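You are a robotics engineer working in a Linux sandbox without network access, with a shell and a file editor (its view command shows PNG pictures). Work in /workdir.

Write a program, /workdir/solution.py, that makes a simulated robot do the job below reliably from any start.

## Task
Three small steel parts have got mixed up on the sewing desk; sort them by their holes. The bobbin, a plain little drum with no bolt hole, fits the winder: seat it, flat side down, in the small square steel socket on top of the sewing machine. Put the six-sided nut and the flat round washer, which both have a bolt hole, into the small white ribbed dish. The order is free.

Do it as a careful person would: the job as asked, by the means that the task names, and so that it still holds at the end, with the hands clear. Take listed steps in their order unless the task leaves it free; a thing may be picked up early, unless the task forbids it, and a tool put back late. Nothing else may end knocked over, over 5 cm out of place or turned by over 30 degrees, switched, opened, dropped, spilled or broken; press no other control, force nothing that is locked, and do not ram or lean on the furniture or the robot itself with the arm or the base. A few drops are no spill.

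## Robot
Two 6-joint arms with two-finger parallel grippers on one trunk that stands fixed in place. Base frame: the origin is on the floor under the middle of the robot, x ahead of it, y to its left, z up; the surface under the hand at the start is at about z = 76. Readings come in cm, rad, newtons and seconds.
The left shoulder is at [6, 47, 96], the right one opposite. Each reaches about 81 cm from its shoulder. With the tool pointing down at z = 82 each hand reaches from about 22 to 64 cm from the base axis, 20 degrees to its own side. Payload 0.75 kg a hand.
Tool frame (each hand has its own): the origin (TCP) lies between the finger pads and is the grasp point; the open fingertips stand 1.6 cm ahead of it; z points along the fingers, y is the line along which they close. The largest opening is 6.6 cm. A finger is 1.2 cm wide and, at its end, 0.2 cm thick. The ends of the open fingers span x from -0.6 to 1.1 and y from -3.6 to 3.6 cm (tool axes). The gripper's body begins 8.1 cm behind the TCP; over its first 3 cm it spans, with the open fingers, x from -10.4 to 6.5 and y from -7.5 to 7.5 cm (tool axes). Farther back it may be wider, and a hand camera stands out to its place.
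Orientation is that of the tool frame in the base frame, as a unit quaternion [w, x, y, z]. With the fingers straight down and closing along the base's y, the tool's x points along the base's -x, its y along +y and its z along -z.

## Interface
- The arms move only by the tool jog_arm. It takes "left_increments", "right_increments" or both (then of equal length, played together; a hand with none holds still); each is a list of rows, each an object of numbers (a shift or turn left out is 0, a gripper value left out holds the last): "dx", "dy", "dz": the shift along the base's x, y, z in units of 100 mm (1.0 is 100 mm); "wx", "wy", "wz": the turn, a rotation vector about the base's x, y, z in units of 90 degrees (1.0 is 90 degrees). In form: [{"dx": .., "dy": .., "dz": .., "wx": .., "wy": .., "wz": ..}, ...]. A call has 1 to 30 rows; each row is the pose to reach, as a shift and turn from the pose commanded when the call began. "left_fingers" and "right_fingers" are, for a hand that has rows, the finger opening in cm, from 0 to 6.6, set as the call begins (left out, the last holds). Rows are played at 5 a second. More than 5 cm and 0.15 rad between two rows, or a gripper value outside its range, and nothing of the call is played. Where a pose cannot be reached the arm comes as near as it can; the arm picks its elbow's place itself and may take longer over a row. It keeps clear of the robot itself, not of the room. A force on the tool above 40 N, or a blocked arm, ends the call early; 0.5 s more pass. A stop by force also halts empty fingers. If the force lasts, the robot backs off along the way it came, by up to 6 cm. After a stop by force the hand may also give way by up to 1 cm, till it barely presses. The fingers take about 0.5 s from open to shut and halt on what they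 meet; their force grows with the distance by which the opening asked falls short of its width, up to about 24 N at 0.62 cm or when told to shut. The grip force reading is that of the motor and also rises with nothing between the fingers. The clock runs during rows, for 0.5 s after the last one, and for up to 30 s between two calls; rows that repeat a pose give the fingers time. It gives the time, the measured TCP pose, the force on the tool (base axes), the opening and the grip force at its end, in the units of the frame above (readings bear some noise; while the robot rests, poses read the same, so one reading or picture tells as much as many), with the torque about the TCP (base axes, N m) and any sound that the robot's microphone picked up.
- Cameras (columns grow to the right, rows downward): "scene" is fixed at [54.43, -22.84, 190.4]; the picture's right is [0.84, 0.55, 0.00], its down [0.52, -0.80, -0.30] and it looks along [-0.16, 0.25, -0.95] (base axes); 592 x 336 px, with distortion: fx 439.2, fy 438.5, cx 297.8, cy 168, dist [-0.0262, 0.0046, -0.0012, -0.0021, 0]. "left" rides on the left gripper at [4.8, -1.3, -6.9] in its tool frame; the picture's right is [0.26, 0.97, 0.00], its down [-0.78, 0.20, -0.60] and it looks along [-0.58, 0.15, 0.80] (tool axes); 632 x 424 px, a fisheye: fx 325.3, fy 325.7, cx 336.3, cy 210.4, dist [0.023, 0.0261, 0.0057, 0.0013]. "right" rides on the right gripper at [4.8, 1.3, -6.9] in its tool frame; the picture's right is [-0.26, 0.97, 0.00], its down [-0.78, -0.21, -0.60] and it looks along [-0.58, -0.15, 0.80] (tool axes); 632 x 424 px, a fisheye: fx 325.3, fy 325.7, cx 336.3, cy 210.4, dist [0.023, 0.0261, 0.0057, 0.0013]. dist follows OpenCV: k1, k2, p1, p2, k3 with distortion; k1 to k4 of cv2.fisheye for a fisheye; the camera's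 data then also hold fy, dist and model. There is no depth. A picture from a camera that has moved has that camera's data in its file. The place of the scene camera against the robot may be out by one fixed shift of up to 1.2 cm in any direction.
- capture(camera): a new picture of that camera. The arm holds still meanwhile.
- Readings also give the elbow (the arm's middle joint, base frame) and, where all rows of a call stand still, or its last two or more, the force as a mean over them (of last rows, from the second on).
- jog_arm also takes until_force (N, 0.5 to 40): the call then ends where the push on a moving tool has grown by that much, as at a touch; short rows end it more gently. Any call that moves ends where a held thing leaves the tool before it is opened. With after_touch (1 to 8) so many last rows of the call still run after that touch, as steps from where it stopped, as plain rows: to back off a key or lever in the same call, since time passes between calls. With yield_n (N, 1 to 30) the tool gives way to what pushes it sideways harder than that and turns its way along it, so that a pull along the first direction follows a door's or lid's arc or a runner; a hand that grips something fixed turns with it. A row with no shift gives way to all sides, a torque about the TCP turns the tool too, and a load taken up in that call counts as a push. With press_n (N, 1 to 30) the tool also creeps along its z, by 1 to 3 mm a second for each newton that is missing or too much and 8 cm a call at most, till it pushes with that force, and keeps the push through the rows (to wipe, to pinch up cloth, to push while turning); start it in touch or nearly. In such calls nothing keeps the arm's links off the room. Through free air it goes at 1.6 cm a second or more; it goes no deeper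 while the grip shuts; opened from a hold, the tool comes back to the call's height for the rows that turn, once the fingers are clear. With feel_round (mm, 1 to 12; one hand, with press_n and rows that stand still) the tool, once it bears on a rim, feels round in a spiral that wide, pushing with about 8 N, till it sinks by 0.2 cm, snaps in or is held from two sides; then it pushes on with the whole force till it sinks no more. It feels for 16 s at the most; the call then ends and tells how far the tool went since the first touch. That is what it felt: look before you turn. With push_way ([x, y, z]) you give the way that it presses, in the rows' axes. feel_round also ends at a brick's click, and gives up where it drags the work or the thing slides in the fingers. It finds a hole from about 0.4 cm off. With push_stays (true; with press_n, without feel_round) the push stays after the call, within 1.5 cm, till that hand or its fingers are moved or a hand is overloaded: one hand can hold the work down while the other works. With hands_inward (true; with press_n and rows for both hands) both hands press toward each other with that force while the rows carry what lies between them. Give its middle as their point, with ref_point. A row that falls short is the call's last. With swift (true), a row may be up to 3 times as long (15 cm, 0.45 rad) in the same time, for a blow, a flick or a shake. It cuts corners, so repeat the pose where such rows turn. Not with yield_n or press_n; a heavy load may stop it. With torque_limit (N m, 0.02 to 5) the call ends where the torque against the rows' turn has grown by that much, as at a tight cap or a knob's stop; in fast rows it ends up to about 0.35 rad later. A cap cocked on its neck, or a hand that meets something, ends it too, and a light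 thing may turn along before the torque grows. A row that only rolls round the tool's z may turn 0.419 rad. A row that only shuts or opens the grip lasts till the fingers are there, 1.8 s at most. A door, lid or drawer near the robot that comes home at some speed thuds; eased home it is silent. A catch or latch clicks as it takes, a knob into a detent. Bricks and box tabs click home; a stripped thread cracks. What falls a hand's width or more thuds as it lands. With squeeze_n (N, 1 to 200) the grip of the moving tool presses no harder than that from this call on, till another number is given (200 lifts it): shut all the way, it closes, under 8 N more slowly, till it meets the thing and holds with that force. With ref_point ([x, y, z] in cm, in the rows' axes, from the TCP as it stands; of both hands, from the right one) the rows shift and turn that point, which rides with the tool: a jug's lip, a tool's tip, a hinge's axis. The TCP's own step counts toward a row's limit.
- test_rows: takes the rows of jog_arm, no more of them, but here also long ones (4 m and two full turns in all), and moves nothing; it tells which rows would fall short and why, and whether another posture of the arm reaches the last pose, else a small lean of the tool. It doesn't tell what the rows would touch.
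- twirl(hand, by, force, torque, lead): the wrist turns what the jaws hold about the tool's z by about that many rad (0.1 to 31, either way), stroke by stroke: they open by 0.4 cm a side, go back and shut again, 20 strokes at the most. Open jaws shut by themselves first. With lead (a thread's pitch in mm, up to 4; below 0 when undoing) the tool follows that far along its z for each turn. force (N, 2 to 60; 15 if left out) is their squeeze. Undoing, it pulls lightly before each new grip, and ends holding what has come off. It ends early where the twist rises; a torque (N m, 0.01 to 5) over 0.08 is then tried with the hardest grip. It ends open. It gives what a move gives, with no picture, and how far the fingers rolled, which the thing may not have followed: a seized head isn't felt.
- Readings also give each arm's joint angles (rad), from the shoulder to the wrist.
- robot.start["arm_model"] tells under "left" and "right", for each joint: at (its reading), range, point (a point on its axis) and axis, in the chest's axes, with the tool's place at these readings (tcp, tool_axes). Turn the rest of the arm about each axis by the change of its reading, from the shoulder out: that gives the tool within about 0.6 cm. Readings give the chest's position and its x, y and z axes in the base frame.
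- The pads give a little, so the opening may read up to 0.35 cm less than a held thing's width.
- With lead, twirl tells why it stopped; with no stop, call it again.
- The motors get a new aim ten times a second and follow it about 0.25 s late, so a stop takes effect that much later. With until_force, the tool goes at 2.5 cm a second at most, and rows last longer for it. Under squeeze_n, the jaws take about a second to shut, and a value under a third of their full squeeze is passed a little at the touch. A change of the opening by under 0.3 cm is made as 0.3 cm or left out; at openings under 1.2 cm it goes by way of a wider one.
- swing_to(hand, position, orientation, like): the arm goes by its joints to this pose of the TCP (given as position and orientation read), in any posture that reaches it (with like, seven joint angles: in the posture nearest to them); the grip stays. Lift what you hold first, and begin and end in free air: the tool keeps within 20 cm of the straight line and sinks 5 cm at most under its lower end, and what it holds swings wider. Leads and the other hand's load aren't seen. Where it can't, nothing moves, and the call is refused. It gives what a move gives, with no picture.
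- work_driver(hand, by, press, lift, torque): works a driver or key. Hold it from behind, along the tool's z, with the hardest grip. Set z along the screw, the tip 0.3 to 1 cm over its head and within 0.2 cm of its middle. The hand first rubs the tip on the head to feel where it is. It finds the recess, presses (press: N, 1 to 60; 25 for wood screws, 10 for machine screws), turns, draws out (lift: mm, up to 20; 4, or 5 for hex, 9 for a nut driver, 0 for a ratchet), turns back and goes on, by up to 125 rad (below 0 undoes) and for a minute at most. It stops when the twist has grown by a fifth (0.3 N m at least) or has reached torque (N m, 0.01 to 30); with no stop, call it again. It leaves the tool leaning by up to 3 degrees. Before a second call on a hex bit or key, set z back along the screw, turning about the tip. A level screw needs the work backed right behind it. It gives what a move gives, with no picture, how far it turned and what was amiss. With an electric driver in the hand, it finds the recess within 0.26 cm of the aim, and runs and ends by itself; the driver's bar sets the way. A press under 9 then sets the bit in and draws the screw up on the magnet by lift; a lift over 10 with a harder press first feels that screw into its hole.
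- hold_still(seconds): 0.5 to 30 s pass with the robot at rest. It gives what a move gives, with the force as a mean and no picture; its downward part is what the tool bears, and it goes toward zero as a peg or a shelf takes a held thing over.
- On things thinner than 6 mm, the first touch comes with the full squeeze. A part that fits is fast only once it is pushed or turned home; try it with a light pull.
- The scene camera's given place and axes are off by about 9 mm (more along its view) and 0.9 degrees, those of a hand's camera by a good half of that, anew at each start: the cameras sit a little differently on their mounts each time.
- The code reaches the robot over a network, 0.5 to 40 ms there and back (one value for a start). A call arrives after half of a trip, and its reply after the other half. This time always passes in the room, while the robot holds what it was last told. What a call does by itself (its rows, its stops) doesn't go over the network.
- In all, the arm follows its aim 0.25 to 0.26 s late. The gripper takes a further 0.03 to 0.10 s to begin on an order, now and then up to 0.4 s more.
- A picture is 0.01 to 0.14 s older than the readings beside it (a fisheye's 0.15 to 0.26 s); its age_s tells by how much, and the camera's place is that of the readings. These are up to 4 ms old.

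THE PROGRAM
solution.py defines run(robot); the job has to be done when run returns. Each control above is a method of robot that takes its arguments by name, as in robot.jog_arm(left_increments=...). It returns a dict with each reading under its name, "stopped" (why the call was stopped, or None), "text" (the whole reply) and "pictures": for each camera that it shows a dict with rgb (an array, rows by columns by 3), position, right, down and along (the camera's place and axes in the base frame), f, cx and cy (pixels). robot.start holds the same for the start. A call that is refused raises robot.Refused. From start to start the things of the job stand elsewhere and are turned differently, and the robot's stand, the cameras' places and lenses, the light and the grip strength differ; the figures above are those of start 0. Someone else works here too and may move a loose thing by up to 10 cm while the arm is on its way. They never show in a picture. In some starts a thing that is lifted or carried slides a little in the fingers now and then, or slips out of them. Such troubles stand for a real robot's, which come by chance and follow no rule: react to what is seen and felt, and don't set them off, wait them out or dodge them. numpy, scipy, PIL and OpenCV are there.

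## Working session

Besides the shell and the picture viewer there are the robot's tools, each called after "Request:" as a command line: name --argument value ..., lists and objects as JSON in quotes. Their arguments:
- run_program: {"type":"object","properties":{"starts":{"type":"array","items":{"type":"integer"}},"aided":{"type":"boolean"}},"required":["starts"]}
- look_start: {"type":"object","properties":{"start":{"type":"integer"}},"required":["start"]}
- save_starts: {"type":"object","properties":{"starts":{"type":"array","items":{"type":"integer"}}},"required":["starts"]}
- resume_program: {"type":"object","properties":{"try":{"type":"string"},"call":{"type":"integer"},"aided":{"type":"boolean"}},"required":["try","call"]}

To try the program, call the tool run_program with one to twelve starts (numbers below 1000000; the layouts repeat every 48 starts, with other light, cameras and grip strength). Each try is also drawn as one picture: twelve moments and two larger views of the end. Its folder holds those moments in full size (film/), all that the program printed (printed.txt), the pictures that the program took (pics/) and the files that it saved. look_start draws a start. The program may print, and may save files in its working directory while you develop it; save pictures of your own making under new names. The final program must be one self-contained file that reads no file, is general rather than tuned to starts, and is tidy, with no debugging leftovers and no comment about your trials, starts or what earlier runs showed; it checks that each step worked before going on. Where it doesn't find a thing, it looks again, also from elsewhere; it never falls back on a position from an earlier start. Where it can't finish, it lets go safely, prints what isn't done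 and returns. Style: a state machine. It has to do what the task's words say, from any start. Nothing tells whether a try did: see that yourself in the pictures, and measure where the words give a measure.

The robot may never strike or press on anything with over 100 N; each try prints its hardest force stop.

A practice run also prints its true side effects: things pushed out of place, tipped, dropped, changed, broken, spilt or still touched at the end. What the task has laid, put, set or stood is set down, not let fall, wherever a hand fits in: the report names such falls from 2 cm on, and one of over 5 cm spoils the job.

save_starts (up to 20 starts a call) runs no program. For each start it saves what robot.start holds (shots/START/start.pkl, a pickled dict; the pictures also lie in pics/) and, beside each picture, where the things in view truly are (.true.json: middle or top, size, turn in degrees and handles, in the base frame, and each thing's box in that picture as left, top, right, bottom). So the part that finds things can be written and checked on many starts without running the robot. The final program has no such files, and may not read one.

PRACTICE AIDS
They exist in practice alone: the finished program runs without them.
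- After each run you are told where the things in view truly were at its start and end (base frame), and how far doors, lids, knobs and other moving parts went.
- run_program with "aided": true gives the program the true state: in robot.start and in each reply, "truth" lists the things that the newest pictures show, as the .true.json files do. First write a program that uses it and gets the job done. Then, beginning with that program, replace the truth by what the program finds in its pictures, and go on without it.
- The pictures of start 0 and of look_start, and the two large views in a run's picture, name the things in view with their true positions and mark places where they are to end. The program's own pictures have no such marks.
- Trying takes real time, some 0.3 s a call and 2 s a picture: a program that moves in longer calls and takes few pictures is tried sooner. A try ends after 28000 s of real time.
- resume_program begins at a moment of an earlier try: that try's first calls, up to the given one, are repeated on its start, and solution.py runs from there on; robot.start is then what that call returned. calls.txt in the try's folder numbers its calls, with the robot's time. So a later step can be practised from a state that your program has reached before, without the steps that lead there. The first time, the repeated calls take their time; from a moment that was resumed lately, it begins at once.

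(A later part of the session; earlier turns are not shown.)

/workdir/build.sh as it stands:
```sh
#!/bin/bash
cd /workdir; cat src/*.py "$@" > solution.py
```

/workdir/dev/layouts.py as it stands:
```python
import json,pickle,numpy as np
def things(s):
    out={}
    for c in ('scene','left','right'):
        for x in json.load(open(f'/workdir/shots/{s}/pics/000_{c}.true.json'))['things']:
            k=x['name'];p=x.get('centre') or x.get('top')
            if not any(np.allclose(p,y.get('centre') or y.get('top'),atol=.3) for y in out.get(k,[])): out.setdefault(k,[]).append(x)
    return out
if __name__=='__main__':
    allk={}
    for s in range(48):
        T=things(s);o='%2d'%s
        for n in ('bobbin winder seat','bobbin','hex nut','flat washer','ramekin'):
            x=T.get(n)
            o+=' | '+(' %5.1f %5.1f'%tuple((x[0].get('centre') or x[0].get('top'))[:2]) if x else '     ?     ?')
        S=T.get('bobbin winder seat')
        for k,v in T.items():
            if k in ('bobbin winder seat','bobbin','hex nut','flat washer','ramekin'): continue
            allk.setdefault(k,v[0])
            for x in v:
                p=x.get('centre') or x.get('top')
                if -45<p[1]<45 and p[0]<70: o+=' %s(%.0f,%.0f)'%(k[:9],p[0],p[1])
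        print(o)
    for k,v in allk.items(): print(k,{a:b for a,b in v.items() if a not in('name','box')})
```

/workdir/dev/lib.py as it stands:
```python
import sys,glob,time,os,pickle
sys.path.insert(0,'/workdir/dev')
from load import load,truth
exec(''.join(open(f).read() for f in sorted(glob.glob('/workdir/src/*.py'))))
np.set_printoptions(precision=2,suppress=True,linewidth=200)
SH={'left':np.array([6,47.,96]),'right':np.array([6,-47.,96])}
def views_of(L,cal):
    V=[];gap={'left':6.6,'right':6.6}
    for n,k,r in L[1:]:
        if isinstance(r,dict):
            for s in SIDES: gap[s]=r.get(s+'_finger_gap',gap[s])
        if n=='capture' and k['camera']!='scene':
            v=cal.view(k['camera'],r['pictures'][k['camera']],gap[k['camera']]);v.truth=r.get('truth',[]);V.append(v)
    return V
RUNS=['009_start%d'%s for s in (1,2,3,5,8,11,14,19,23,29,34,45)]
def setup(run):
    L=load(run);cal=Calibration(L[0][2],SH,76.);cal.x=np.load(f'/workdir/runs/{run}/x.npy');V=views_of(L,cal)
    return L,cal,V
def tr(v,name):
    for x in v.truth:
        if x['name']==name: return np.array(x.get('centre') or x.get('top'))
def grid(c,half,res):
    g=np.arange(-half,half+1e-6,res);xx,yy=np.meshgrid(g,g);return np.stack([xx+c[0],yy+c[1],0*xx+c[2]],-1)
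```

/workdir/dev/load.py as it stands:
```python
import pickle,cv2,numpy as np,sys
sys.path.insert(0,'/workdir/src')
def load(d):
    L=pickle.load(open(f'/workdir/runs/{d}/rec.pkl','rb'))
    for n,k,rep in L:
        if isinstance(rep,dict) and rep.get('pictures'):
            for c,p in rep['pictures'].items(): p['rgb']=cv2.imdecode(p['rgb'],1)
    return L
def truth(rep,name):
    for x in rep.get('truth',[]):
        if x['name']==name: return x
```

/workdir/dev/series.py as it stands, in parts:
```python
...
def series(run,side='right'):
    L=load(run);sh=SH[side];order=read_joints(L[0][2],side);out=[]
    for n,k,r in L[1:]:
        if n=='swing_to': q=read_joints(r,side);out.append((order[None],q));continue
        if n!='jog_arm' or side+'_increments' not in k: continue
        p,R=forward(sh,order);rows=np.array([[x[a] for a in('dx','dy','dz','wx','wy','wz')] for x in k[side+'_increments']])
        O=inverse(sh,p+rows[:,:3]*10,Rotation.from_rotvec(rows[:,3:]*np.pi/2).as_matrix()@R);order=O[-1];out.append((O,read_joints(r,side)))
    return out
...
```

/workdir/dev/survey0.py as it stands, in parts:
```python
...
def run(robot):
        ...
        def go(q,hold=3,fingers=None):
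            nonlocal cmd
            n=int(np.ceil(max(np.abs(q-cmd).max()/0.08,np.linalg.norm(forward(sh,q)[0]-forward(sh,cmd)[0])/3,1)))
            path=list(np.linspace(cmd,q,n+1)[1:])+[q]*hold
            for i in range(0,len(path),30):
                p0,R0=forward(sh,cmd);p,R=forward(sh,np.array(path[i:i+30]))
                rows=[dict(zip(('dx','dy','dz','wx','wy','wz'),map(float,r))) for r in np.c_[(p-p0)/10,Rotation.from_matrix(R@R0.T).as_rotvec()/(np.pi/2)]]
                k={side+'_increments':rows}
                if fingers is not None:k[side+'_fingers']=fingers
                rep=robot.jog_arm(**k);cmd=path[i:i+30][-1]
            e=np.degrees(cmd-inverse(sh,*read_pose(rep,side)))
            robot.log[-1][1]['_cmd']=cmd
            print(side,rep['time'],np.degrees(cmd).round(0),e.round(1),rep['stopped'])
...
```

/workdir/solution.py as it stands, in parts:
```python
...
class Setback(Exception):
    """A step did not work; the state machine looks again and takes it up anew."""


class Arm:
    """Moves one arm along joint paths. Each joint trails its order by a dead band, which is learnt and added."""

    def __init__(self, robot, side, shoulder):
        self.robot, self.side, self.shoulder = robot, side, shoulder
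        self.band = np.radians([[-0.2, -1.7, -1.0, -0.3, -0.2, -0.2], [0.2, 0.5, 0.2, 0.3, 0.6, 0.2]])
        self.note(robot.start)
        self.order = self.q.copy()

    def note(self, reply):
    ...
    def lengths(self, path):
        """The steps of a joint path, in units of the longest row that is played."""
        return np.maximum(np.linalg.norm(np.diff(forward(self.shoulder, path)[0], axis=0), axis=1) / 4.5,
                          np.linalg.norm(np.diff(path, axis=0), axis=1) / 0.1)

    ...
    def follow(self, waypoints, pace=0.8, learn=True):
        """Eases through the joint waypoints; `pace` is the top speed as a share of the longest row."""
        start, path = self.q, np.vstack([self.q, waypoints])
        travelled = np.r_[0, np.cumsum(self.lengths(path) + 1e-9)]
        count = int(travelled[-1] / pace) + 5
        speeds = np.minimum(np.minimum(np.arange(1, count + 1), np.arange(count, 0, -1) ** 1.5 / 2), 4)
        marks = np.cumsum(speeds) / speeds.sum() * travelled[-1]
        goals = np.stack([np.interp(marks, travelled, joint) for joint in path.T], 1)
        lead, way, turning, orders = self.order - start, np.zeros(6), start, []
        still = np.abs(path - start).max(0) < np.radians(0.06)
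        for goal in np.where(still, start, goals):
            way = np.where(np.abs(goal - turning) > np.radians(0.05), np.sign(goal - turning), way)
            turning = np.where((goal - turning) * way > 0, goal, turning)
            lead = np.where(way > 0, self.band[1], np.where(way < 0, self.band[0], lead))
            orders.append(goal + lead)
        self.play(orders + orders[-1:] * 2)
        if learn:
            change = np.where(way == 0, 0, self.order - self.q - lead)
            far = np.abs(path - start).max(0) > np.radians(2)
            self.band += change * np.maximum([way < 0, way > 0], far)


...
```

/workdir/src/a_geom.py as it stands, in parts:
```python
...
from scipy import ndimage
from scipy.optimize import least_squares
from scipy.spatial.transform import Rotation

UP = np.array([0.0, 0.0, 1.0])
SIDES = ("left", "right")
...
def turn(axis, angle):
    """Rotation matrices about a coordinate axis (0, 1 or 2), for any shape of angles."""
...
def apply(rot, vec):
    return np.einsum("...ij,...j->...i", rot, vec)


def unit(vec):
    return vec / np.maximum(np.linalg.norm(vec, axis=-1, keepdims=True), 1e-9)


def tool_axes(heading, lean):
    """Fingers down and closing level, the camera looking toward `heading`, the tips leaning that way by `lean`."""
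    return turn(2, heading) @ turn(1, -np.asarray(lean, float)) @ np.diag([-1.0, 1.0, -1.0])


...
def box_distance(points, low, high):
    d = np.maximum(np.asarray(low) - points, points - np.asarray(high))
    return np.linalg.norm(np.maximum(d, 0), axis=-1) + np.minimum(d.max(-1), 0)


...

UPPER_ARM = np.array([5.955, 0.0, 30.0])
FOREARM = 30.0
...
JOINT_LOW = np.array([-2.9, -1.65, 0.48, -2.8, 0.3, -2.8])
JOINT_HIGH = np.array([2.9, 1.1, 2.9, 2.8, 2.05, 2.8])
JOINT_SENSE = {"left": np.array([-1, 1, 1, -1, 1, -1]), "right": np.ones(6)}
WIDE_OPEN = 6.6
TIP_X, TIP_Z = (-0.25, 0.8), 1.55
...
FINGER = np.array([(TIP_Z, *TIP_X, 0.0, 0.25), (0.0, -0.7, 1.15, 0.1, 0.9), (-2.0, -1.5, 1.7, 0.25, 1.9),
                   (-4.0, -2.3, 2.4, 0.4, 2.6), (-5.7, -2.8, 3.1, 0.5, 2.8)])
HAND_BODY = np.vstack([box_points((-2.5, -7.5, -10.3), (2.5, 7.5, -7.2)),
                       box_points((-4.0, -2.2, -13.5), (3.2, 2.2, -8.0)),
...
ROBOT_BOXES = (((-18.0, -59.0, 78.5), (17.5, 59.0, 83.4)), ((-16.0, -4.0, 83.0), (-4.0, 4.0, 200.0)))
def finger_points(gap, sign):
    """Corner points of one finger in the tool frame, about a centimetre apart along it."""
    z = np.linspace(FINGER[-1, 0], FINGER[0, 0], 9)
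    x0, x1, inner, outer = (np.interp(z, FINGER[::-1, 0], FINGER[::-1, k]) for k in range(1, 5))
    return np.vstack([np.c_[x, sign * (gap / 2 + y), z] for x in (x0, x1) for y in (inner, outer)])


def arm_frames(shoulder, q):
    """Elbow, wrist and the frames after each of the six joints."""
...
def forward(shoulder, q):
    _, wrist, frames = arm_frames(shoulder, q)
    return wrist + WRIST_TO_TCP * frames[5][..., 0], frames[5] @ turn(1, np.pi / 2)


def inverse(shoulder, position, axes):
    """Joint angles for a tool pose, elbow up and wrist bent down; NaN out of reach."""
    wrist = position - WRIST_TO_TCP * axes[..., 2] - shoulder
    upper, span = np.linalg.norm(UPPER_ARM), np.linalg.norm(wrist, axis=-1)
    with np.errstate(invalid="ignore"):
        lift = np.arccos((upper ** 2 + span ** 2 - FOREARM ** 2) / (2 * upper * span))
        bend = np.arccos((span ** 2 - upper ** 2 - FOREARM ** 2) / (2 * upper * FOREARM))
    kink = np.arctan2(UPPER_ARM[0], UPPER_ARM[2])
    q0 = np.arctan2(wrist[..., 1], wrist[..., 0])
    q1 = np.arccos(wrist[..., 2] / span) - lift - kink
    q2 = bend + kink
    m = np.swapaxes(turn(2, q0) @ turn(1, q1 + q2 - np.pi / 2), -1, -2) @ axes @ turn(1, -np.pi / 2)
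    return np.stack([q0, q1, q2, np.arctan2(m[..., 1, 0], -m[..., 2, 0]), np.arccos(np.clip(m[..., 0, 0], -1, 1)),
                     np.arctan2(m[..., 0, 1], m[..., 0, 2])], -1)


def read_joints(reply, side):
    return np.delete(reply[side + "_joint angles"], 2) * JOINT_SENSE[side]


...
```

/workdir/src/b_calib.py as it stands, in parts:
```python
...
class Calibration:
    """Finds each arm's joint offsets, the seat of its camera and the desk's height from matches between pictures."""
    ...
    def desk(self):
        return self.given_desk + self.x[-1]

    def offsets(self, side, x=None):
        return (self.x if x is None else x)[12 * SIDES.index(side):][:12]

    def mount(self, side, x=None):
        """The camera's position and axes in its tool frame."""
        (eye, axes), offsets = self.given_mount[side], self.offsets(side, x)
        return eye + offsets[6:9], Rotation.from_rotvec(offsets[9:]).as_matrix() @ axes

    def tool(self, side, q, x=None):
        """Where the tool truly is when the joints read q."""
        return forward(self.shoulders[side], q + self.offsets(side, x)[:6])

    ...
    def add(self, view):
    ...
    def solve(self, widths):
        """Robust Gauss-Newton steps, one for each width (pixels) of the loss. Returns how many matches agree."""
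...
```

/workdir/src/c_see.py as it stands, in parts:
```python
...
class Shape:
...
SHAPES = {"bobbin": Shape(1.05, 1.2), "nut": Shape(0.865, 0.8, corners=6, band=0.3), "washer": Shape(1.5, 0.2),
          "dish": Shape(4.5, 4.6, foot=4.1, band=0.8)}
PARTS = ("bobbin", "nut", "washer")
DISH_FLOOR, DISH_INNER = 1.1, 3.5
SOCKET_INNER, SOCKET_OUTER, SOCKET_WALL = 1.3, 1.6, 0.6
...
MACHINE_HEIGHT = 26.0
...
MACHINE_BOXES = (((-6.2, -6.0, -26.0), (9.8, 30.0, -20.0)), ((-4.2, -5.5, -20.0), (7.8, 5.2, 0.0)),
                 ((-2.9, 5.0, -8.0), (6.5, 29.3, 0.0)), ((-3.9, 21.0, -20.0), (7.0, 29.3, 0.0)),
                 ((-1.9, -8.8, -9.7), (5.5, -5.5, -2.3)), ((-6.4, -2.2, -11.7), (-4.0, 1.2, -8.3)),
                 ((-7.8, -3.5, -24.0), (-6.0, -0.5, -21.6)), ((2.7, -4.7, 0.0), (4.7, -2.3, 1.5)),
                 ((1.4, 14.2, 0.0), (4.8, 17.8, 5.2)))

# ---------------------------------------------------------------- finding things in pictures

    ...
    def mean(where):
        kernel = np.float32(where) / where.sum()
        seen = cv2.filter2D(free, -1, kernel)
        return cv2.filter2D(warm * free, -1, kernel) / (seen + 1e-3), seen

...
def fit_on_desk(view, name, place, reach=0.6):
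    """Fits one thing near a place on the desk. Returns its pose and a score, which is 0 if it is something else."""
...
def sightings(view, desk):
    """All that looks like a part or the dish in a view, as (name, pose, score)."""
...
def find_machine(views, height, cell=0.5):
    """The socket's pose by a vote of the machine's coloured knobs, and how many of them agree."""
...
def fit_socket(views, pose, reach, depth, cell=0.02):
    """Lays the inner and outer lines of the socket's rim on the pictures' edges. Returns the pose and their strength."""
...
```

```bash
cd /workdir; python - <<'E'
import re
s=open('src/a_geom.py').read()
s=s.replace('''UPPER_ARM = np.array''','''SHOULDER = {"left": np.array([6.0, 47.0, 96.0]), "right": np.array([6.0, -47.0, 96.0])}
UPPER_ARM = np.array''')
open('src/a_geom.py','w').write(s)
E
cat > src/d_arm.py <<'E'


# ---------------------------------------------------------------- moving an arm

class Setback(Exception):
    """A step did not work; the state machine looks again and takes it up anew."""


class Arm:
    """Moves one arm along joint paths. Each joint trails its order by a dead band, which is learnt and added."""

    def __init__(self, robot, side, calibration):
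        self.robot, self.side, self.calibration, self.shoulder = robot, side, calibration, SHOULDER[side]
        self.band = np.radians([[-0.2, -1.9, -0.9, -0.2, -0.3, -0.2], [0.2, 0.0, 0.1, 0.2, 0.4, 0.2]])
        self.note(robot.start)
        self.order = None

    def note(self, reply):
        self.reply = reply
        self.q = read_joints(reply, self.side)
        self.gap = reply[self.side + "_finger_gap"]

    @property
    def pose(self):
        return self.calibration.tool(self.side, self.q)

    def joints(self, tcp, axes):
        return self.calibration.joints(self.side, tcp, axes)

    def anchor(self):
        """Rows count from the last order, which is unknown at the start and after a stop: this sets it anew."""
        self.order = self.q + self.band.mean(0)
        tcp, axes = forward(self.shoulder, self.order)
        try:
            self.note(self.robot.swing_to(hand=self.side, position=tcp.tolist(),
                                          orientation=np.roll(Rotation.from_matrix(axes).as_quat(), 1).tolist(),
                                          like=list(self.reply[self.side + "_joint angles"])))
        except self.robot.Refused:
            self.order = self.q.copy()

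    def rows(self, orders):
        (here, facing), (there, turned) = forward(self.shoulder, self.order), forward(self.shoulder, orders)
        steps = np.c_[(there - here) / 10, Rotation.from_matrix(turned @ facing.T).as_rotvec() / (np.pi / 2)]
        return [dict(zip(("dx", "dy", "dz", "wx", "wy", "wz"), map(float, step))) for step in steps]

    def lengths(self, path):
        """The steps of a joint path, in units of the longest row that is played."""
        tcp, axes = forward(self.shoulder, path)
        angles = Rotation.from_matrix(axes[1:] @ np.swapaxes(axes[:-1], 1, 2)).magnitude()
        return np.max([np.linalg.norm(np.diff(tcp, axis=0), axis=1) / 4.2, angles / 0.13,
                       np.abs(np.diff(path, axis=0)).max(1) / 0.12], 0)

    def play(self, orders, **options):
        path = np.vstack([self.order, orders])
        pieces = np.ceil(self.lengths(path) + 1e-6).astype(int)
        orders = np.vstack([np.linspace(a, b, n + 1)[1:] for a, b, n in zip(path, path[1:], pieces)])
        for part in np.array_split(orders, -(-len(orders) // 30)):
            self.note(self.robot.jog_arm(**{self.side + "_increments": self.rows(part)}, **options))
            self.order = part[-1]
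            if self.reply["stopped"] or "out of reach" in self.reply["text"]:
                reason = self.reply["stopped"] or "out of reach"
                self.anchor()
                raise Setback(f"the {self.side} arm was stopped ({reason})")

    def follow(self, waypoints, pace=0.8, learn=0.6):
        """Eases through the joint waypoints; `pace` is the top speed as a share of the longest row."""
        start, path = self.q, np.vstack([self.q, waypoints])
        if not np.isfinite(path).all():
            raise Setback(f"a pose is out of the {self.side} arm's reach")
        path = np.vstack([np.linspace(a, b, 6, endpoint=False) for a, b in zip(path, path[1:])] + [path[-1]])
        travelled = np.r_[0, np.cumsum(self.lengths(path) + 1e-9)]
        count = int(travelled[-1] / pace) + 5
        speeds = np.minimum(np.minimum(np.arange(1, count + 1), np.arange(count, 0, -1) ** 1.5 / 2), 4)
        marks = np.cumsum(speeds) / speeds.sum() * travelled[-1]
        goals = np.stack([np.interp(marks, travelled, joint) for joint in path.T], 1)
        lead, way, turning, orders = self.order - start, np.zeros(6), start, []
        still = np.abs(path - start).max(0) < np.radians(0.06)
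        for goal in np.where(still, start, goals):
            way = np.where(np.abs(goal - turning) > np.radians(0.05), np.sign(goal - turning), way)
            turning = np.where((goal - turning) * way > 0, goal, turning)
            lead = np.where(way > 0, self.band[1], np.where(way < 0, self.band[0], lead))
            orders.append(goal + lead)
        self.play(orders + orders[-1:] * 2)
        change = np.clip(np.where(way == 0, 0, self.order - self.q - lead), -0.02, 0.02)
        far = np.abs(path - start).max(0) > np.radians(2)
        self.band += learn * change * np.maximum([way < 0, way > 0], far)

    def slide(self, tcp, axes, pace=0.3, learn=0.6):
        """Goes straight to a pose nearby."""
        here, facing = self.pose
        shares = np.linspace(0, 1, 6)[1:, None]
        turns = Rotation.from_rotvec(shares * Rotation.from_matrix(axes @ facing.T).as_rotvec()).as_matrix()
        self.follow(self.joints(here + shares * (tcp - here), turns @ facing), pace, learn)

    def shift(self, step, **options):
        """Adds a small step to the order, as it is needed to press on something."""
        tcp, axes = forward(self.shoulder, self.order)
        orders = inverse(self.shoulder, tcp + np.atleast_2d(step), axes)
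        if not np.isfinite(orders).all():
            raise Setback(f"a pose is out of the {self.side} arm's reach")
        self.play(np.vstack([orders, orders[-1], orders[-1]]), **options)

    def centre(self, tcp, axes, within, point=np.zeros(3)):
        """Brings a point of the tool to rest over where it would be with the tool in that pose."""
        goal = tcp + axes @ point
        for _ in range(12):
            here, facing = self.pose
            miss = (goal - here - facing @ point) * [1, 1, 0]
            if np.linalg.norm(miss) < within:
                break
            self.shift(miss * 0.8)

    def fingers(self, opening, **options):
        """Sets the opening and waits till the fingers rest."""
        for _ in range(4):
            before = self.gap
            self.play([self.order] * 3, **{self.side + "_fingers": float(opening)}, **options)
            if abs(self.gap - opening) < 0.15 or abs(self.gap - before) < 0.05 and _:
                break

    def look(self):
        picture = self.robot.capture(camera=self.side)["pictures"][self.side]
        return self.calibration.view(self.side, picture, self.gap)
E
cat > src/e_plan.py <<'E'


# ---------------------------------------------------------------- planning

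def withdrawn(tcp, axes, distance):
    """Where the tool is on its way in or out: first a little straight up, then back along the fingers."""
    return tcp + min(distance, 1.2) * UP - max(distance - 1.2, 0) * axes[..., 2]


def grasp_position(place, axes, tip_height, overlap):
    """The TCP at which the pads' lowest `overlap` cm lie beside a part, their lowest corner `tip_height` over its foot."""
    pad = apply(axes[..., None, :, :], PAD)
    lowest = pad[..., 2].min(-1, keepdims=True)
    low = (pad[..., 2] <= lowest + overlap)[..., None]
    return place - (pad * low).sum(-2) / low.sum(-2) * [1, 1, 0] + (tip_height - lowest) * UP


class Room:
    """What is known of the things around, and how well an arm's posture keeps clear of them."""

    def __init__(self, calibration):
        self.calibration = calibration
        self.machine, self.things = None, {}
        self.random = np.random.default_rng(0)

    def distance(self, points, ignore=None):
        found = [box_distance(points, *box) for box in ROBOT_BOXES]
        if self.machine is not None:
            local = (points - self.machine[:3]) @ turn(2, self.machine[3])
            found += [box_distance(local, *box) for box in MACHINE_BOXES]
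        for name, pose in self.things.items():
            if name != ignore:
                shape, offset = SHAPES[name], points - pose[:3]
                section = np.stack([np.hypot(offset[..., 0], offset[..., 1]), offset[..., 2]], -1)
                inner = DISH_WALL if name == "dish" else -shape.radius
                found.append(box_distance(section, (inner, -5), (shape.radius, shape.height)))
        return np.min(found, 0)

    def clearance(self, side, q, gap, ignore=None):
        """For each posture: the room about the arm and about the fingers, and the height of both over the desk."""
        q = q + self.calibration.offsets(side)[:6]
        (tcp, axes), (elbow, wrist, _) = forward(SHOULDER[side], q), arm_frames(SHOULDER[side], q)
        body, fingers = (tcp[:, None] + points @ np.swapaxes(axes, 1, 2) for points in
                         (HAND_BODY, np.vstack([finger_points(gap, -1), finger_points(gap, 1)])))
        forearm = elbow[:, None] + np.linspace(0.2, 1, 6)[:, None] * (wrist - elbow)[:, None]
        return np.array([np.minimum(self.distance(body).min(1), self.distance(forearm).min(1) - LINK_RADIUS),
                         self.distance(fingers, ignore).min(1),
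                         body[..., 2].min(1) - self.calibration.desk, fingers[..., 2].min(1) - self.calibration.desk])

    def strain(self, side, q, gap, ignore=None):
        """The cost of each posture: it grows near things and near the joints' ends, and is infinite at them."""
        with np.errstate(invalid="ignore"):
            slack = np.minimum(q - JOINT_LOW, JOINT_HIGH - q).min(1)
            able = slack > 0
        cost = np.full(len(q), np.inf)
        if able.any():
            body, fingers, height, _ = self.clearance(side, q[able], gap, ignore)
            cost[able] = np.where((body > 1.0) & (fingers > 0.05) & (height > 2.0), 0, np.inf) + sum(
                weight * np.maximum(1 - value / wanted, 0) ** 2 for value, wanted, weight in
                ((body, 4.0, 6), (fingers, 1.5, 6), (height, 8.0, 3), (slack[able], 0.2, 2)))
        return cost

    def stance(self, side, tcp, axes, gap, ignore=None):
        """The cost of each tool pose, with the way in to it."""
        cost = np.zeros(len(tcp))
        for distance in (0, 4, HOVER):
            able = np.isfinite(cost)
            q = self.calibration.joints(side, withdrawn(tcp[able], axes[able], distance), axes[able])
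            cost[able] = np.maximum(cost[able], self.strain(side, q, gap, ignore))
        return cost

    def route(self, side, start, goal, gap):
        """Joint waypoints from start to goal that keep clear of things: the shortest way over random postures."""
        ends = self.clearance(side, np.array([start, goal]), gap)
        wanted = np.array([3.5, 3.5, 9.0, 6.0])[:, None]

        def clear(q):
            near = [np.abs((q - end) * JOINT_WEIGHT).max(1) for end in (start, goal)]
            needed = np.minimum(wanted, np.minimum(*(ends[:, [k]] - 0.4 + 5 * near[k] for k in (0, 1))))
            return (self.clearance(side, q, gap) >= needed).all(0)

        for spread in (0.2, 0.35, 0.5):
            vias = start + self.random.uniform(-0.1, 1.1, (120, 1)) * (goal - start)
            vias = np.clip(vias + self.random.normal(0, spread, vias.shape) * [0.7, 1, 1, 0.5, 1, 0.5],
                           JOINT_LOW + 0.1, JOINT_HIGH - 0.1)
            nodes = np.vstack([start, goal, vias[clear(vias)]])
            lengths = np.linalg.norm((nodes[:, None] - nodes) * JOINT_WEIGHT, axis=2) + 0.05
            passed = set()
            for _ in range(150):
                total, before = dijkstra(lengths, indices=0, return_predecessors=True)
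                if not np.isfinite(total[1]):
                    break
                way = [1]
                while way[0]:
                    way.insert(0, before[way[0]])
                for a, b in set(zip(way, way[1:])) - passed:
                    if clear(np.linspace(nodes[a], nodes[b], int(lengths[a, b] / 0.03) + 2)).all():
                        passed.add((a, b))
                    else:
                        lengths[a, b] = lengths[b, a] = np.inf
                if passed.issuperset(zip(way, way[1:])):
                    return nodes[way[1:]]
        raise Setback(f"no clear way for the {side} arm")

    def viewpoint(self, side, target, sight, distance, near):
        """The posture from which the camera best sees the target along `sight` from that far, and its cost."""
        heading, lean, aside, depth = (a.ravel() for a in np.meshgrid(
            np.radians(np.arange(0, 360, 15)), np.radians(np.arange(-60, 50, 10)), (-0.1, -0.3), (0.8, 1, 1.4, 2)))
        eye, _ = self.calibration.mount(side)
        axes, ray = tool_axes(heading, lean), unit(np.c_[aside, 0 * aside, 1 + 0 * aside])
        tcp = target - apply(axes, eye + ray * (depth * distance)[:, None])
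        q = self.calibration.joints(side, tcp, axes)
        cost = (6 * np.arccos(np.clip(apply(axes, ray) @ unit(np.asarray(sight, float)), -1, 1))
                + 3 * np.abs(np.log(depth)) + 0.3 * np.linalg.norm((q - near) * JOINT_WEIGHT, axis=1))
        best = np.argsort(cost)[:400]
        cost = cost[best] + self.strain(side, q[best], WIDE_OPEN)
        cost[np.isnan(cost)] = np.inf
        return q[best[cost.argmin()]], cost.min()
E
python - <<'E'
s=open('/workdir/src/a_geom.py').read()
s=s.replace("from scipy.optimize import least_squares\n","from scipy.sparse.csgraph import dijkstra\n")
s=s.replace('''JOINT_SENSE =''','''JOINT_WEIGHT = np.array([1.0, 1.0, 0.8, 0.4, 0.5, 0.3])
LINK_RADIUS = 4.5
JOINT_SENSE =''')
s=s.replace('''HAND_BODY =''','''PAD = np.vstack([np.linspace((FINGER[1, 1], 0, 0), (TIP_X[0], 0, TIP_Z), 30),
                 np.linspace((TIP_X[0], 0, TIP_Z), (TIP_X[1], 0, TIP_Z), 20),
                 np.linspace((TIP_X[1], 0, TIP_Z), (FINGER[1, 2], 0, 0), 30)])
HAND_BODY =''')
open('/workdir/src/a_geom.py','w').write(s)
s=open('/workdir/src/c_see.py').read()
s=s.replace("DISH_FLOOR, DISH_INNER = 1.1, 3.5","DISH_FLOOR, DISH_INNER, DISH_WALL = 1.1, 3.5, 4.0")
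open('/workdir/src/c_see.py','w').write(s)
E
cat > src/f_job.py <<'E'


# ---------------------------------------------------------------- the job

DESK_HEIGHT = 76.0
HOVER = 9.0
# Views over the desk for the right arm: bearing, distance from the shoulder, height, lean, way of the lean, roll.
SURVEY = ((0, 24, 116, 0, 0, 0), (28, 22, 114, -8, 0, 0), (66, 30, 114, -8, 0, 0), (58, 36, 115, 15, -70, -20),
          (50, 38, 114, 0, 0, 60), (52, 54, 114, 35, 0, 155), (24, 48, 114, 25, 0, 155), (35, 34, 115, 18, 75, 40))
# Per part: width in the grip, opening to come down with, height of the fingertips, overlap of the pads, cost of a lean.
GRIP = {"bobbin": (2.1, 4.0, 0.45, 0.7, 2.0), "nut": (1.73, 3.6, 0.15, 0.5, 4.0), "washer": (3.0, 4.6, 0.0, 0.12, 14.0)}
HEADINGS = np.radians(np.arange(0, 360, 10))
LEANS = np.radians(np.arange(-30, 46, 5))


def survey_posture(side, bearing, distance, height, lean, way, roll):
    mirror = 1 if side == "right" else -1
    bearing, way, roll = np.radians([bearing, way, roll]) * mirror
    axes = turn(2, bearing + way) @ turn(1, -np.radians(lean)) @ turn(2, -way) @ tool_axes(0, 0) @ turn(2, roll)
    tcp = SHOULDER[side] * [1, 1, 0] + turn(2, bearing) @ [distance, 0, height]
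    return inverse(SHOULDER[side], tcp, axes)


class Job:
    """The state machine: each state does one step, checks it and returns the next state."""

    def __init__(self, robot):
        self.calibration = Calibration(robot.start, SHOULDER, DESK_HEIGHT)
        self.room = Room(self.calibration)
        self.arms = {side: Arm(robot, side, self.calibration) for side in SIDES}
        self.todo = ["washer", "nut", "bobbin"]
        self.arm = self.part = self.held = self.socket_side = None
        self.in_dish = {}

    # ------------------------------------------------------------ helpers

    def go(self, arm, q, pace=0.8):
        if not np.isfinite(q).all():
            raise Setback(f"a pose is out of the {arm.side} arm's reach")
        arm.follow(self.room.route(arm.side, arm.q, q, arm.gap), pace)

    def park(self, arm):
        home = survey_posture(arm.side, *SURVEY[0])
        if np.abs(arm.q - home).max() > 0.1:
            self.go(arm, home)

    def take_turn(self, side):
        """Makes this the working arm, with the other one out of its way."""
        self.arm = self.arms[side]
        self.park(self.arms[SIDES[1 - SIDES.index(side)]])

    def look_at(self, target, sight, distance):
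        q, cost = self.room.viewpoint(self.arm.side, target, sight, distance, self.arm.q)
        if not np.isfinite(cost):
            raise Setback("no place to look from")
        self.go(self.arm, q)
        return self.arm.look()

    def locate(self, views):
        """Notes where the views show the parts and the dish; returns the names of those found."""
        seen = [sighting for view in views for sighting in sightings(view, self.calibration.desk) if sighting[2] > 0.8]
        for name in {sighting[0] for sighting in seen}:
            own = np.array([np.r_[pose, score] for kind, pose, score in seen if kind == name])
            together = np.linalg.norm(own[:, None, :2] - own[:, :2], axis=2) < 1.0
            group = own[together[(together @ own[:, 4]).argmax()]]
            self.room.things[name] = group[group[:, 4].argmax(), :4]
        return {sighting[0] for sighting in seen}

    def refit(self, name):
        """Measures a thing anew in a close picture; returns how far it lies from where it was thought to be."""
        view, before = self.arm.look(), self.room.things[name]
        pose, score = fit_on_desk(view, name, before[:3])
        note(f"refit {name} {pose - before} {score:.2f}")
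        if score > 0.75:
            self.room.things[name] = pose
        elif name not in self.locate([view]):
            raise Setback(f"the {name} is not where it was")
        return np.linalg.norm(self.room.things[name][:2] - before[:2])

    def check_grip(self):
        if not -0.6 < self.arm.gap - GRIP[self.part][0] < 0.35:
            raise Setback(f"the {self.part} is not in the grip")

    # ------------------------------------------------------------ choosing poses

    def grasps(self, side):
        """Poses to take the part with: TCP, axes, lean and cost."""
        _, opening, tip_height, overlap, lean_cost = GRIP[self.part]
        place, headings = self.room.things[self.part], HEADINGS
        if self.part == "nut":
            headings = place[3] + np.radians(np.add.outer(np.arange(30, 390, 60), (0, -10, 10)).ravel())
        heading, lean = (a.ravel() for a in np.meshgrid(headings, LEANS))
        axes = tool_axes(heading, lean)
        tcp = grasp_position(place[:3], axes, tip_height, overlap)
        cost = self.room.stance(side, tcp, axes, opening, self.part) + lean_cost * lean ** 2
        if self.part == "nut":
            cost += 1 + np.cos(6 * (heading - place[3]))
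        return tcp, axes, lean, cost + self.detour(side, tcp, axes)

    def detour(self, side, tcp, axes):
        steps = (self.calibration.joints(side, tcp, axes) - self.arms[side].q) * JOINT_WEIGHT
        return np.nan_to_num(np.linalg.norm(steps, axis=1))

    def seats(self, side, leans, held=None):
        """Poses that put the bobbin on the socket's floor."""
        heading, lean = (a.ravel() for a in np.meshgrid(HEADINGS, leans))
        axes, floor = tool_axes(heading, lean), self.room.machine[:3]
        tcp = grasp_position(floor, axes, *GRIP["bobbin"][2:4]) if held is None else floor - apply(axes, held)
        cost = self.room.stance(side, tcp + 0.4 * UP, axes, 3.0)
        return tcp, axes, lean, cost + 0.3 * self.detour(side, tcp, axes)

    def dish_spots(self, side):
        """Poses that put the part on the dish's floor, beside what is there already."""
        dish, (width, _, tip_height, overlap, _) = self.room.things["dish"], GRIP[self.part]
        heading, lean, ahead = (a.ravel() for a in np.meshgrid(HEADINGS[::2], LEANS[::2], np.arange(-1.6, 1.7, 0.8)))
        axes = tool_axes(heading, lean)
        offset = ahead[:, None] * np.c_[np.cos(heading), np.sin(heading), 0 * heading]
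        tcp = grasp_position(dish[:3] + offset + DISH_FLOOR * UP, axes, tip_height + 0.6, overlap)
        cost = self.room.stance(side, tcp, axes, width + 0.6, self.part) + 4 * lean ** 2
        for other in self.in_dish.values():
            cost += 1.5 * np.maximum(2.6 - np.linalg.norm(offset - other, axis=1), 0)
        if not self.in_dish:
            cost += np.maximum(1.0 - np.abs(ahead), 0)
        return tcp, axes, offset, cost + 0.5 * self.detour(side, tcp, axes)

    def best_grasp(self, side):
        """The best grasp from which this arm can also bring the part to its goal: cost, TCP and axes."""
        tcp, axes, lean, cost = self.grasps(side)
        if self.part == "bobbin":
            onward = self.seats(side, LEANS)[3].reshape(len(LEANS), -1).min(1)
            cost = cost + np.interp(lean, LEANS, np.minimum(onward, 1e6))
        else:
            cost = cost + self.dish_spots(side)[3].min()
        best = cost.argmin()
        return cost[best] if cost[best] < 1e3 else np.inf, tcp[best], axes[best]

    # ------------------------------------------------------------ states

    def survey(self):
        for arm in self.arms.values():
            arm.anchor()
        for side, arm in self.arms.items():
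            for station in SURVEY:
                arm.follow([survey_posture(side, *station)])
                self.calibration.add(arm.look())
            arm.follow([survey_posture(side, *SURVEY[0])])
        agreed = self.calibration.solve(np.r_[np.geomspace(30, 0.7, 16), [0.7] * 3])
        self.room.machine, votes = find_machine(self.calibration.views, self.calibration.desk + MACHINE_HEIGHT)
        found = self.locate(self.calibration.views)
        note(f"agreed {agreed} votes {votes:.1f} machine {self.room.machine} {found}")
        note(None, x=self.calibration.x, machine=self.room.machine, things=dict(self.room.things))
        return self.choose

    def choose(self):
        if not self.todo:
            return self.finish
        self.part = self.todo[0]
        costs = {side: self.best_grasp(side)[0] for side in SIDES}
        note(f"{self.part} {costs}")
        side = min(costs, key=costs.get)
        if not np.isfinite(costs[side]):
            raise Setback(f"no arm reaches the {self.part}")
        self.take_turn(side)
        return self.inspect if self.part == "bobbin" and self.socket_side != side else self.approach

    def inspect(self):
        socket = self.room.machine
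        way = unit((socket[:3] - self.arm.shoulder) * [1, 1, 0])
        views = [self.look_at(socket[:3], sight, 15) for sight in
                 (turn(2, 0.7) @ way - UP, -UP, turn(2, -0.7) @ way - UP)]
        pose, _ = fit_socket(views, socket, 1.0, 0.2)
        pose, strength = fit_socket(views, pose, 0.3, 0.2)
        note(f"socket {pose - socket} {strength:.2f}", socket=pose)
        self.room.machine, self.socket_side = pose, self.arm.side
        return self.approach

    def approach(self):
        arm = self.arm
        arm.fingers(GRIP[self.part][1])
        for distance in (HOVER, 4.0):
            cost, tcp, axes = self.best_grasp(arm.side)
            if not np.isfinite(cost):
                return self.choose
            self.go(arm, arm.joints(withdrawn(tcp, axes, distance), axes), 0.8 if distance == HOVER else 0.4)
            if self.refit(self.part) > 1.5:
                return self.choose
        self.axes = axes
        return self.grasp

    def grasp(self):
        arm, axes, place = self.arm, self.axes, self.room.things[self.part]
        _, _, tip_height, overlap, _ = GRIP[self.part]
        tcp = grasp_position(place[:3], axes, tip_height, overlap)
        arm.slide(withdrawn(tcp, axes, 1.2), axes)
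        arm.centre(tcp, axes, 0.12)
        arm.slide(tcp + 0.4 * UP, axes)
        arm.centre(tcp, axes, 0.12)
        self.descend(tcp[2], self.part == "washer")
        note(f"down {arm.pose[0] - tcp} lean {np.degrees(np.arccos(-axes[2, 2])):.0f}")
        arm.look()
        arm.fingers(0)
        note(f"gap {arm.gap} {arm.pose[0] - tcp}")
        view = arm.look()
        self.check_grip()
        here, facing = arm.pose
        self.held = (place[:3] - here) @ facing * [1, 0, 1]
        self.lean = np.arcsin(-facing[2, 0])
        note(None, held=self.held)
        del self.room.things[self.part]
        arm.slide(withdrawn(tcp, axes, 1.2), axes, learn=0)
        arm.slide(withdrawn(tcp, axes, HOVER), axes, 0.5)
        arm.look()
        self.check_grip()
        return self.seat if self.part == "bobbin" else self.deliver

    def descend(self, height, touch):
        """Lowers the tool to that height in short steps; with `touch` on till it rests on what is there."""
        arm = self.arm
        for _ in range(8):
            before = arm.pose[0][2]
            step = before - height
            if step < 0.12 and not touch:
                return
            step = np.clip(step, 0.3 if touch else 0, 0.5)
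            arm.shift(-step * UP)
            note(f"  descend {step:.2f} {arm.pose[0][2] - height:.2f} {arm.reply[arm.side + '_force']}")
            if touch and before - arm.pose[0][2] < 0.08 and arm.pose[0][2] < height + 0.3:
                return

    def deliver(self):
        arm = self.arm
        for distance in (HOVER + 3, 5.5):
            tcp, axes, offset, cost = self.dish_spots(arm.side)
            best = cost.argmin()
            tcp, axes, offset = tcp[best], axes[best], offset[best]
            self.go(arm, arm.joints(withdrawn(tcp, axes, distance), axes), 0.6)
            self.check_grip()
            before = self.room.things["dish"]
            if self.refit("dish") > 1.0:
                return self.deliver
        tcp = tcp + self.room.things["dish"][:3] - before[:3]
        note(f"dish {offset} cost {cost[best]:.1f} lean {np.degrees(np.arcsin(-axes[2, 0])):.0f}")
        arm.slide(withdrawn(tcp, axes, 1.2), axes)
        arm.slide(tcp, axes)
        self.check_grip()
        arm.look()
        arm.fingers(GRIP[self.part][0] + 0.6)
        self.held = None
        arm.slide(withdrawn(tcp, axes, 1.2), axes)
        arm.slide(withdrawn(tcp, axes, HOVER), axes, 0.5)
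        arm.fingers(WIDE_OPEN)
        arm.look()
        self.look_at(self.room.things["dish"][:3] + DISH_FLOOR * UP, -UP, 20)
        self.in_dish[self.part] = offset
        self.todo.remove(self.part)
        return self.choose

    def seat(self):
        arm = self.arm
        tcp, axes, _, cost = self.seats(arm.side, [self.lean], self.held)
        tcp, axes = tcp[cost.argmin()], axes[cost.argmin()]
        self.go(arm, arm.joints(withdrawn(tcp, axes, HOVER), axes), 0.6)
        arm.look()
        self.check_grip()
        arm.slide(withdrawn(tcp + 0.8 * UP, axes, 3), axes)
        arm.look()
        arm.slide(tcp + 2.0 * UP, axes)
        arm.slide(tcp + 1.1 * UP, axes)
        arm.centre(tcp, axes, 0.07, self.held)
        arm.look()
        note(f"over {arm.pose[0] + arm.pose[1] @ self.held - self.room.machine[:3]}")
        self.descend(tcp[2] + 0.15, False)
        note(f"in {arm.pose[0] + arm.pose[1] @ self.held - self.room.machine[:3]}")
        arm.look()
        arm.fingers(3.2)
        self.held = None
        arm.look()
        arm.slide(withdrawn(tcp, axes, 1.2), axes, learn=0)
        arm.slide(withdrawn(tcp, axes, HOVER), axes, 0.5)
        arm.fingers(WIDE_OPEN)
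        arm.look()
        self.look_at(self.room.machine[:3], -UP, 15)
        self.todo.remove(self.part)
        return self.choose

    def finish(self):
        for arm in self.arms.values():
            self.park(arm)


def run(robot):
    job = Job(robot)
    state = job.survey
    while state:
        note(None, state=state.__name__)
        try:
            state = state()
        except Setback as setback:
            print("setback", setback)
            return
E
cat > dev/rec.py <<'E'


# ---- development only
import pickle as _pk, traceback as _tb, time as _time
np.set_printoptions(precision=2,suppress=True,linewidth=200)
_R=[None];_F=[None]
def note(text,**data):
    if text is not None: _F[0].write('[%d] %s\n'%(len(_R[0].log)-1,text));_F[0].flush()
    elif 'state' in data: _F[0].write('[%d] == %s\n'%(len(_R[0].log)-1,data['state']))
    _R[0].notes.append((len(_R[0].log)-1,text,data))
class _Rec:
    def __init__(s,r): s._r=r; s.start=r.start; s.Refused=r.Refused; s.log=[('start',{},r.start)]; s.notes=[]
    def __getattr__(s,n):
        f=getattr(s._r,n)
        def g(**k):
            try: rep=f(**k)
            except s.Refused as e:
                s.log.append((n,k,'REFUSED '+str(e))); raise
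            s.log.append((n,k,rep)); return rep
        return g
    def save(s):
        out=[]
        for n,k,rep in s.log:
            if isinstance(rep,dict) and rep.get('pictures'):
                rep=dict(rep); rep['pictures']={c:dict(p,rgb=cv2.imencode('.png',p['rgb'])[1]) for c,p in rep['pictures'].items()}
            out.append((n,k,rep))
        _pk.dump(out,open('rec.pkl','wb'));_pk.dump(s.notes,open('notes.pkl','wb'))
_run=run
def run(robot):
    r=_R[0]=_Rec(robot);_F[0]=open('notes.txt','w')
    try: _run(r)
    except Exception: _F[0].write(_tb.format_exc());raise
    finally: r.save();_F[0].close()
E
cat > dev/tplan.py <<'E'
from lib import *
from layouts import things
def note(*a,**k): pass
class Fake:
    def __init__(s,n): s.start=pickle.load(open(f'/workdir/shots/{n}/start.pkl','rb'))
def make(s):
    T=things(s);job=Job(Fake(s));c=lambda n:np.array(T[n][0].get('centre') or T[n][0].get('top'))
    job.room.machine=np.r_[c('bobbin winder seat'),np.radians(T['bobbin winder seat'][0]['yaw']+90)]
    for n,m in {'bobbin':'bobbin','nut':'hex nut','washer':'flat washer','dish':'ramekin'}.items(): job.room.things[n]=np.r_[c(m)[:2],76,np.radians(T[m][0]['yaw']+30)]
    for side,a in job.arms.items(): a.q=survey_posture(side,*SURVEY[0])
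    return job
def hl(axes): return 'h%4.0f l%3.0f'%(np.degrees(np.arctan2(-axes[0,1],axes[1,1])),np.degrees(np.arcsin(-axes[2,0])))
if __name__=='__main__':
  for s in map(int,sys.argv[1:]) if sys.argv[1:] else range(48):
    job=make(s);o='%2d'%s;t=time.time()
    for part in ('washer','nut','bobbin'):
        job.part=part;B={side:job.best_grasp(side) for side in SIDES};side=min(B,key=lambda k:B[k][0]);c,tcp,axes=B[side]
        o+=' | %s %s %4.1f %s'%(part[0],side[0],c,hl(axes))
        if not np.isfinite(c): continue
        q=job.calibration.joints(side,withdrawn(tcp,axes,HOVER),axes)
        try:
            n1=len(job.room.route(side,job.arms[side].q,q,4));del job.room.things[part]
            if part=='bobbin': t2,a2,_,c2=job.seats(side,[np.arcsin(-axes[2,0])])
            else: t2,a2,off,c2=job.dish_spots(side);job.in_dish[part]=off[c2.argmin()]
            k=c2.argmin();n2=len(job.room.route(side,q,job.calibration.joints(side,withdrawn(t2[k],a2[k],HOVER),a2[k]),2))
            o+=' > %4.1f %s r%d%d'%(c2[k],hl(a2[k]),n1,n2)
        except Setback as e: o+=' '+str(e)
    print(o,'sep %.1f'%np.linalg.norm(np.subtract(*job.in_dish.values())) if len(job.in_dish)==2 else '','%.0fs'%(time.time()-t),flush=True)
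E
cd dev; timeout 560 python tplan.py 0 1 3 15 21 25 32 36 39 40 42
```

```text
 0 | w r  9.9 h-150 l-20 >  4.9 h  40 l 10 r12 | n r  6.3 h  89 l 10 >  4.3 h  40 l 20 r22 | b l  4.1 h -90 l 25 >  1.9 h -40 l 25 r22 sep 1.6 4s
 1 | w r  6.2 h  40 l -0 >  4.8 h  40 l 10 r11 | n r  5.8 h  51 l -0 >  4.2 h  60 l 20 r12 | b l  4.1 h-140 l 25 >  1.9 h -40 l 25 r12 sep 1.6 3s
 3 | w r  6.4 h  50 l -0 >  4.9 h  20 l 10 r12 | n r  5.7 h  33 l -0 >  4.3 h  20 l 20 r11 | b l  3.3 h-150 l 15 >  1.5 h -50 l 15 r22 sep 1.6 3s
15 | w r  6.2 h  30 l -0 >  4.8 h  60 l 10 r11 | n r 13.5 h  61 l 35 >  4.2 h  60 l 20 r22 | b l  4.7 h -80 l 35 >  1.5 h -40 l 35 r12 sep 1.6 3s
21 | w r  6.9 h  40 l -0 >  5.4 h  40 l 20 r11 | n r 10.5 h-109 l-30 >  4.6 h  40 l 10 r11 | b l  4.1 h-120 l 30 >  1.5 h -40 l 30 r12 sep 2.4 2s
25 | w r  7.6 h  50 l  5 >  5.8 h  40 l 20 r11 | n r 10.4 h  59 l 35 >  5.2 h  40 l 10 r12 | b l  3.9 h-110 l 30 >  1.5 h -40 l 30 r12 sep 2.4 2s
32 | w r  8.3 h 150 l -0 >  6.3 h-100 l-10 r23 | n r  7.5 h 178 l  5 >  5.5 h-100 l-20 r23 | b l  3.6 h-170 l 20 >  1.5 h -50 l 20 r22 sep 1.6 5s
36 | w r  7.9 h  40 l -0 >  6.5 h-100 l-20 r11 | n r  7.0 h  96 l  5 >  5.5 h-100 l-10 r13 | b l  5.6 h 180 l-30 >  1.5 h 170 l-30 r22 sep 1.6 3s
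39 | w r  6.1 h  30 l -0 >  4.9 h  20 l 10 r11 | n r  5.9 h  89 l  5 >  4.3 h  40 l 20 r11 | b l  4.6 h-130 l 35 >  1.5 h -40 l 35 r12 sep 1.6 3s
40 | w r  6.0 h  50 l -0 >  4.7 h  -0 l -0 r22 | n r  7.3 h 149 l-25 >  4.0 h  -0 l-20 r23 | b r  3.6 h 130 l-20 >  1.4 h-100 l-20 r23 sep 1.6 5s
42 | w r  7.5 h  40 l -0 >  6.1 h  20 l 20 r11 | n r  7.3 h  58 l  5 >  5.6 h  20 l 10 r12 | b l  7.7 h -10 l 45 >  1.5 h -40 l 45 r22 sep 2.4 2s
```

```bash
cd /workdir; ./build.sh dev/rec.py; python -c "import ast;ast.parse(open('solution.py').read())"
```

```text
(no output)
```

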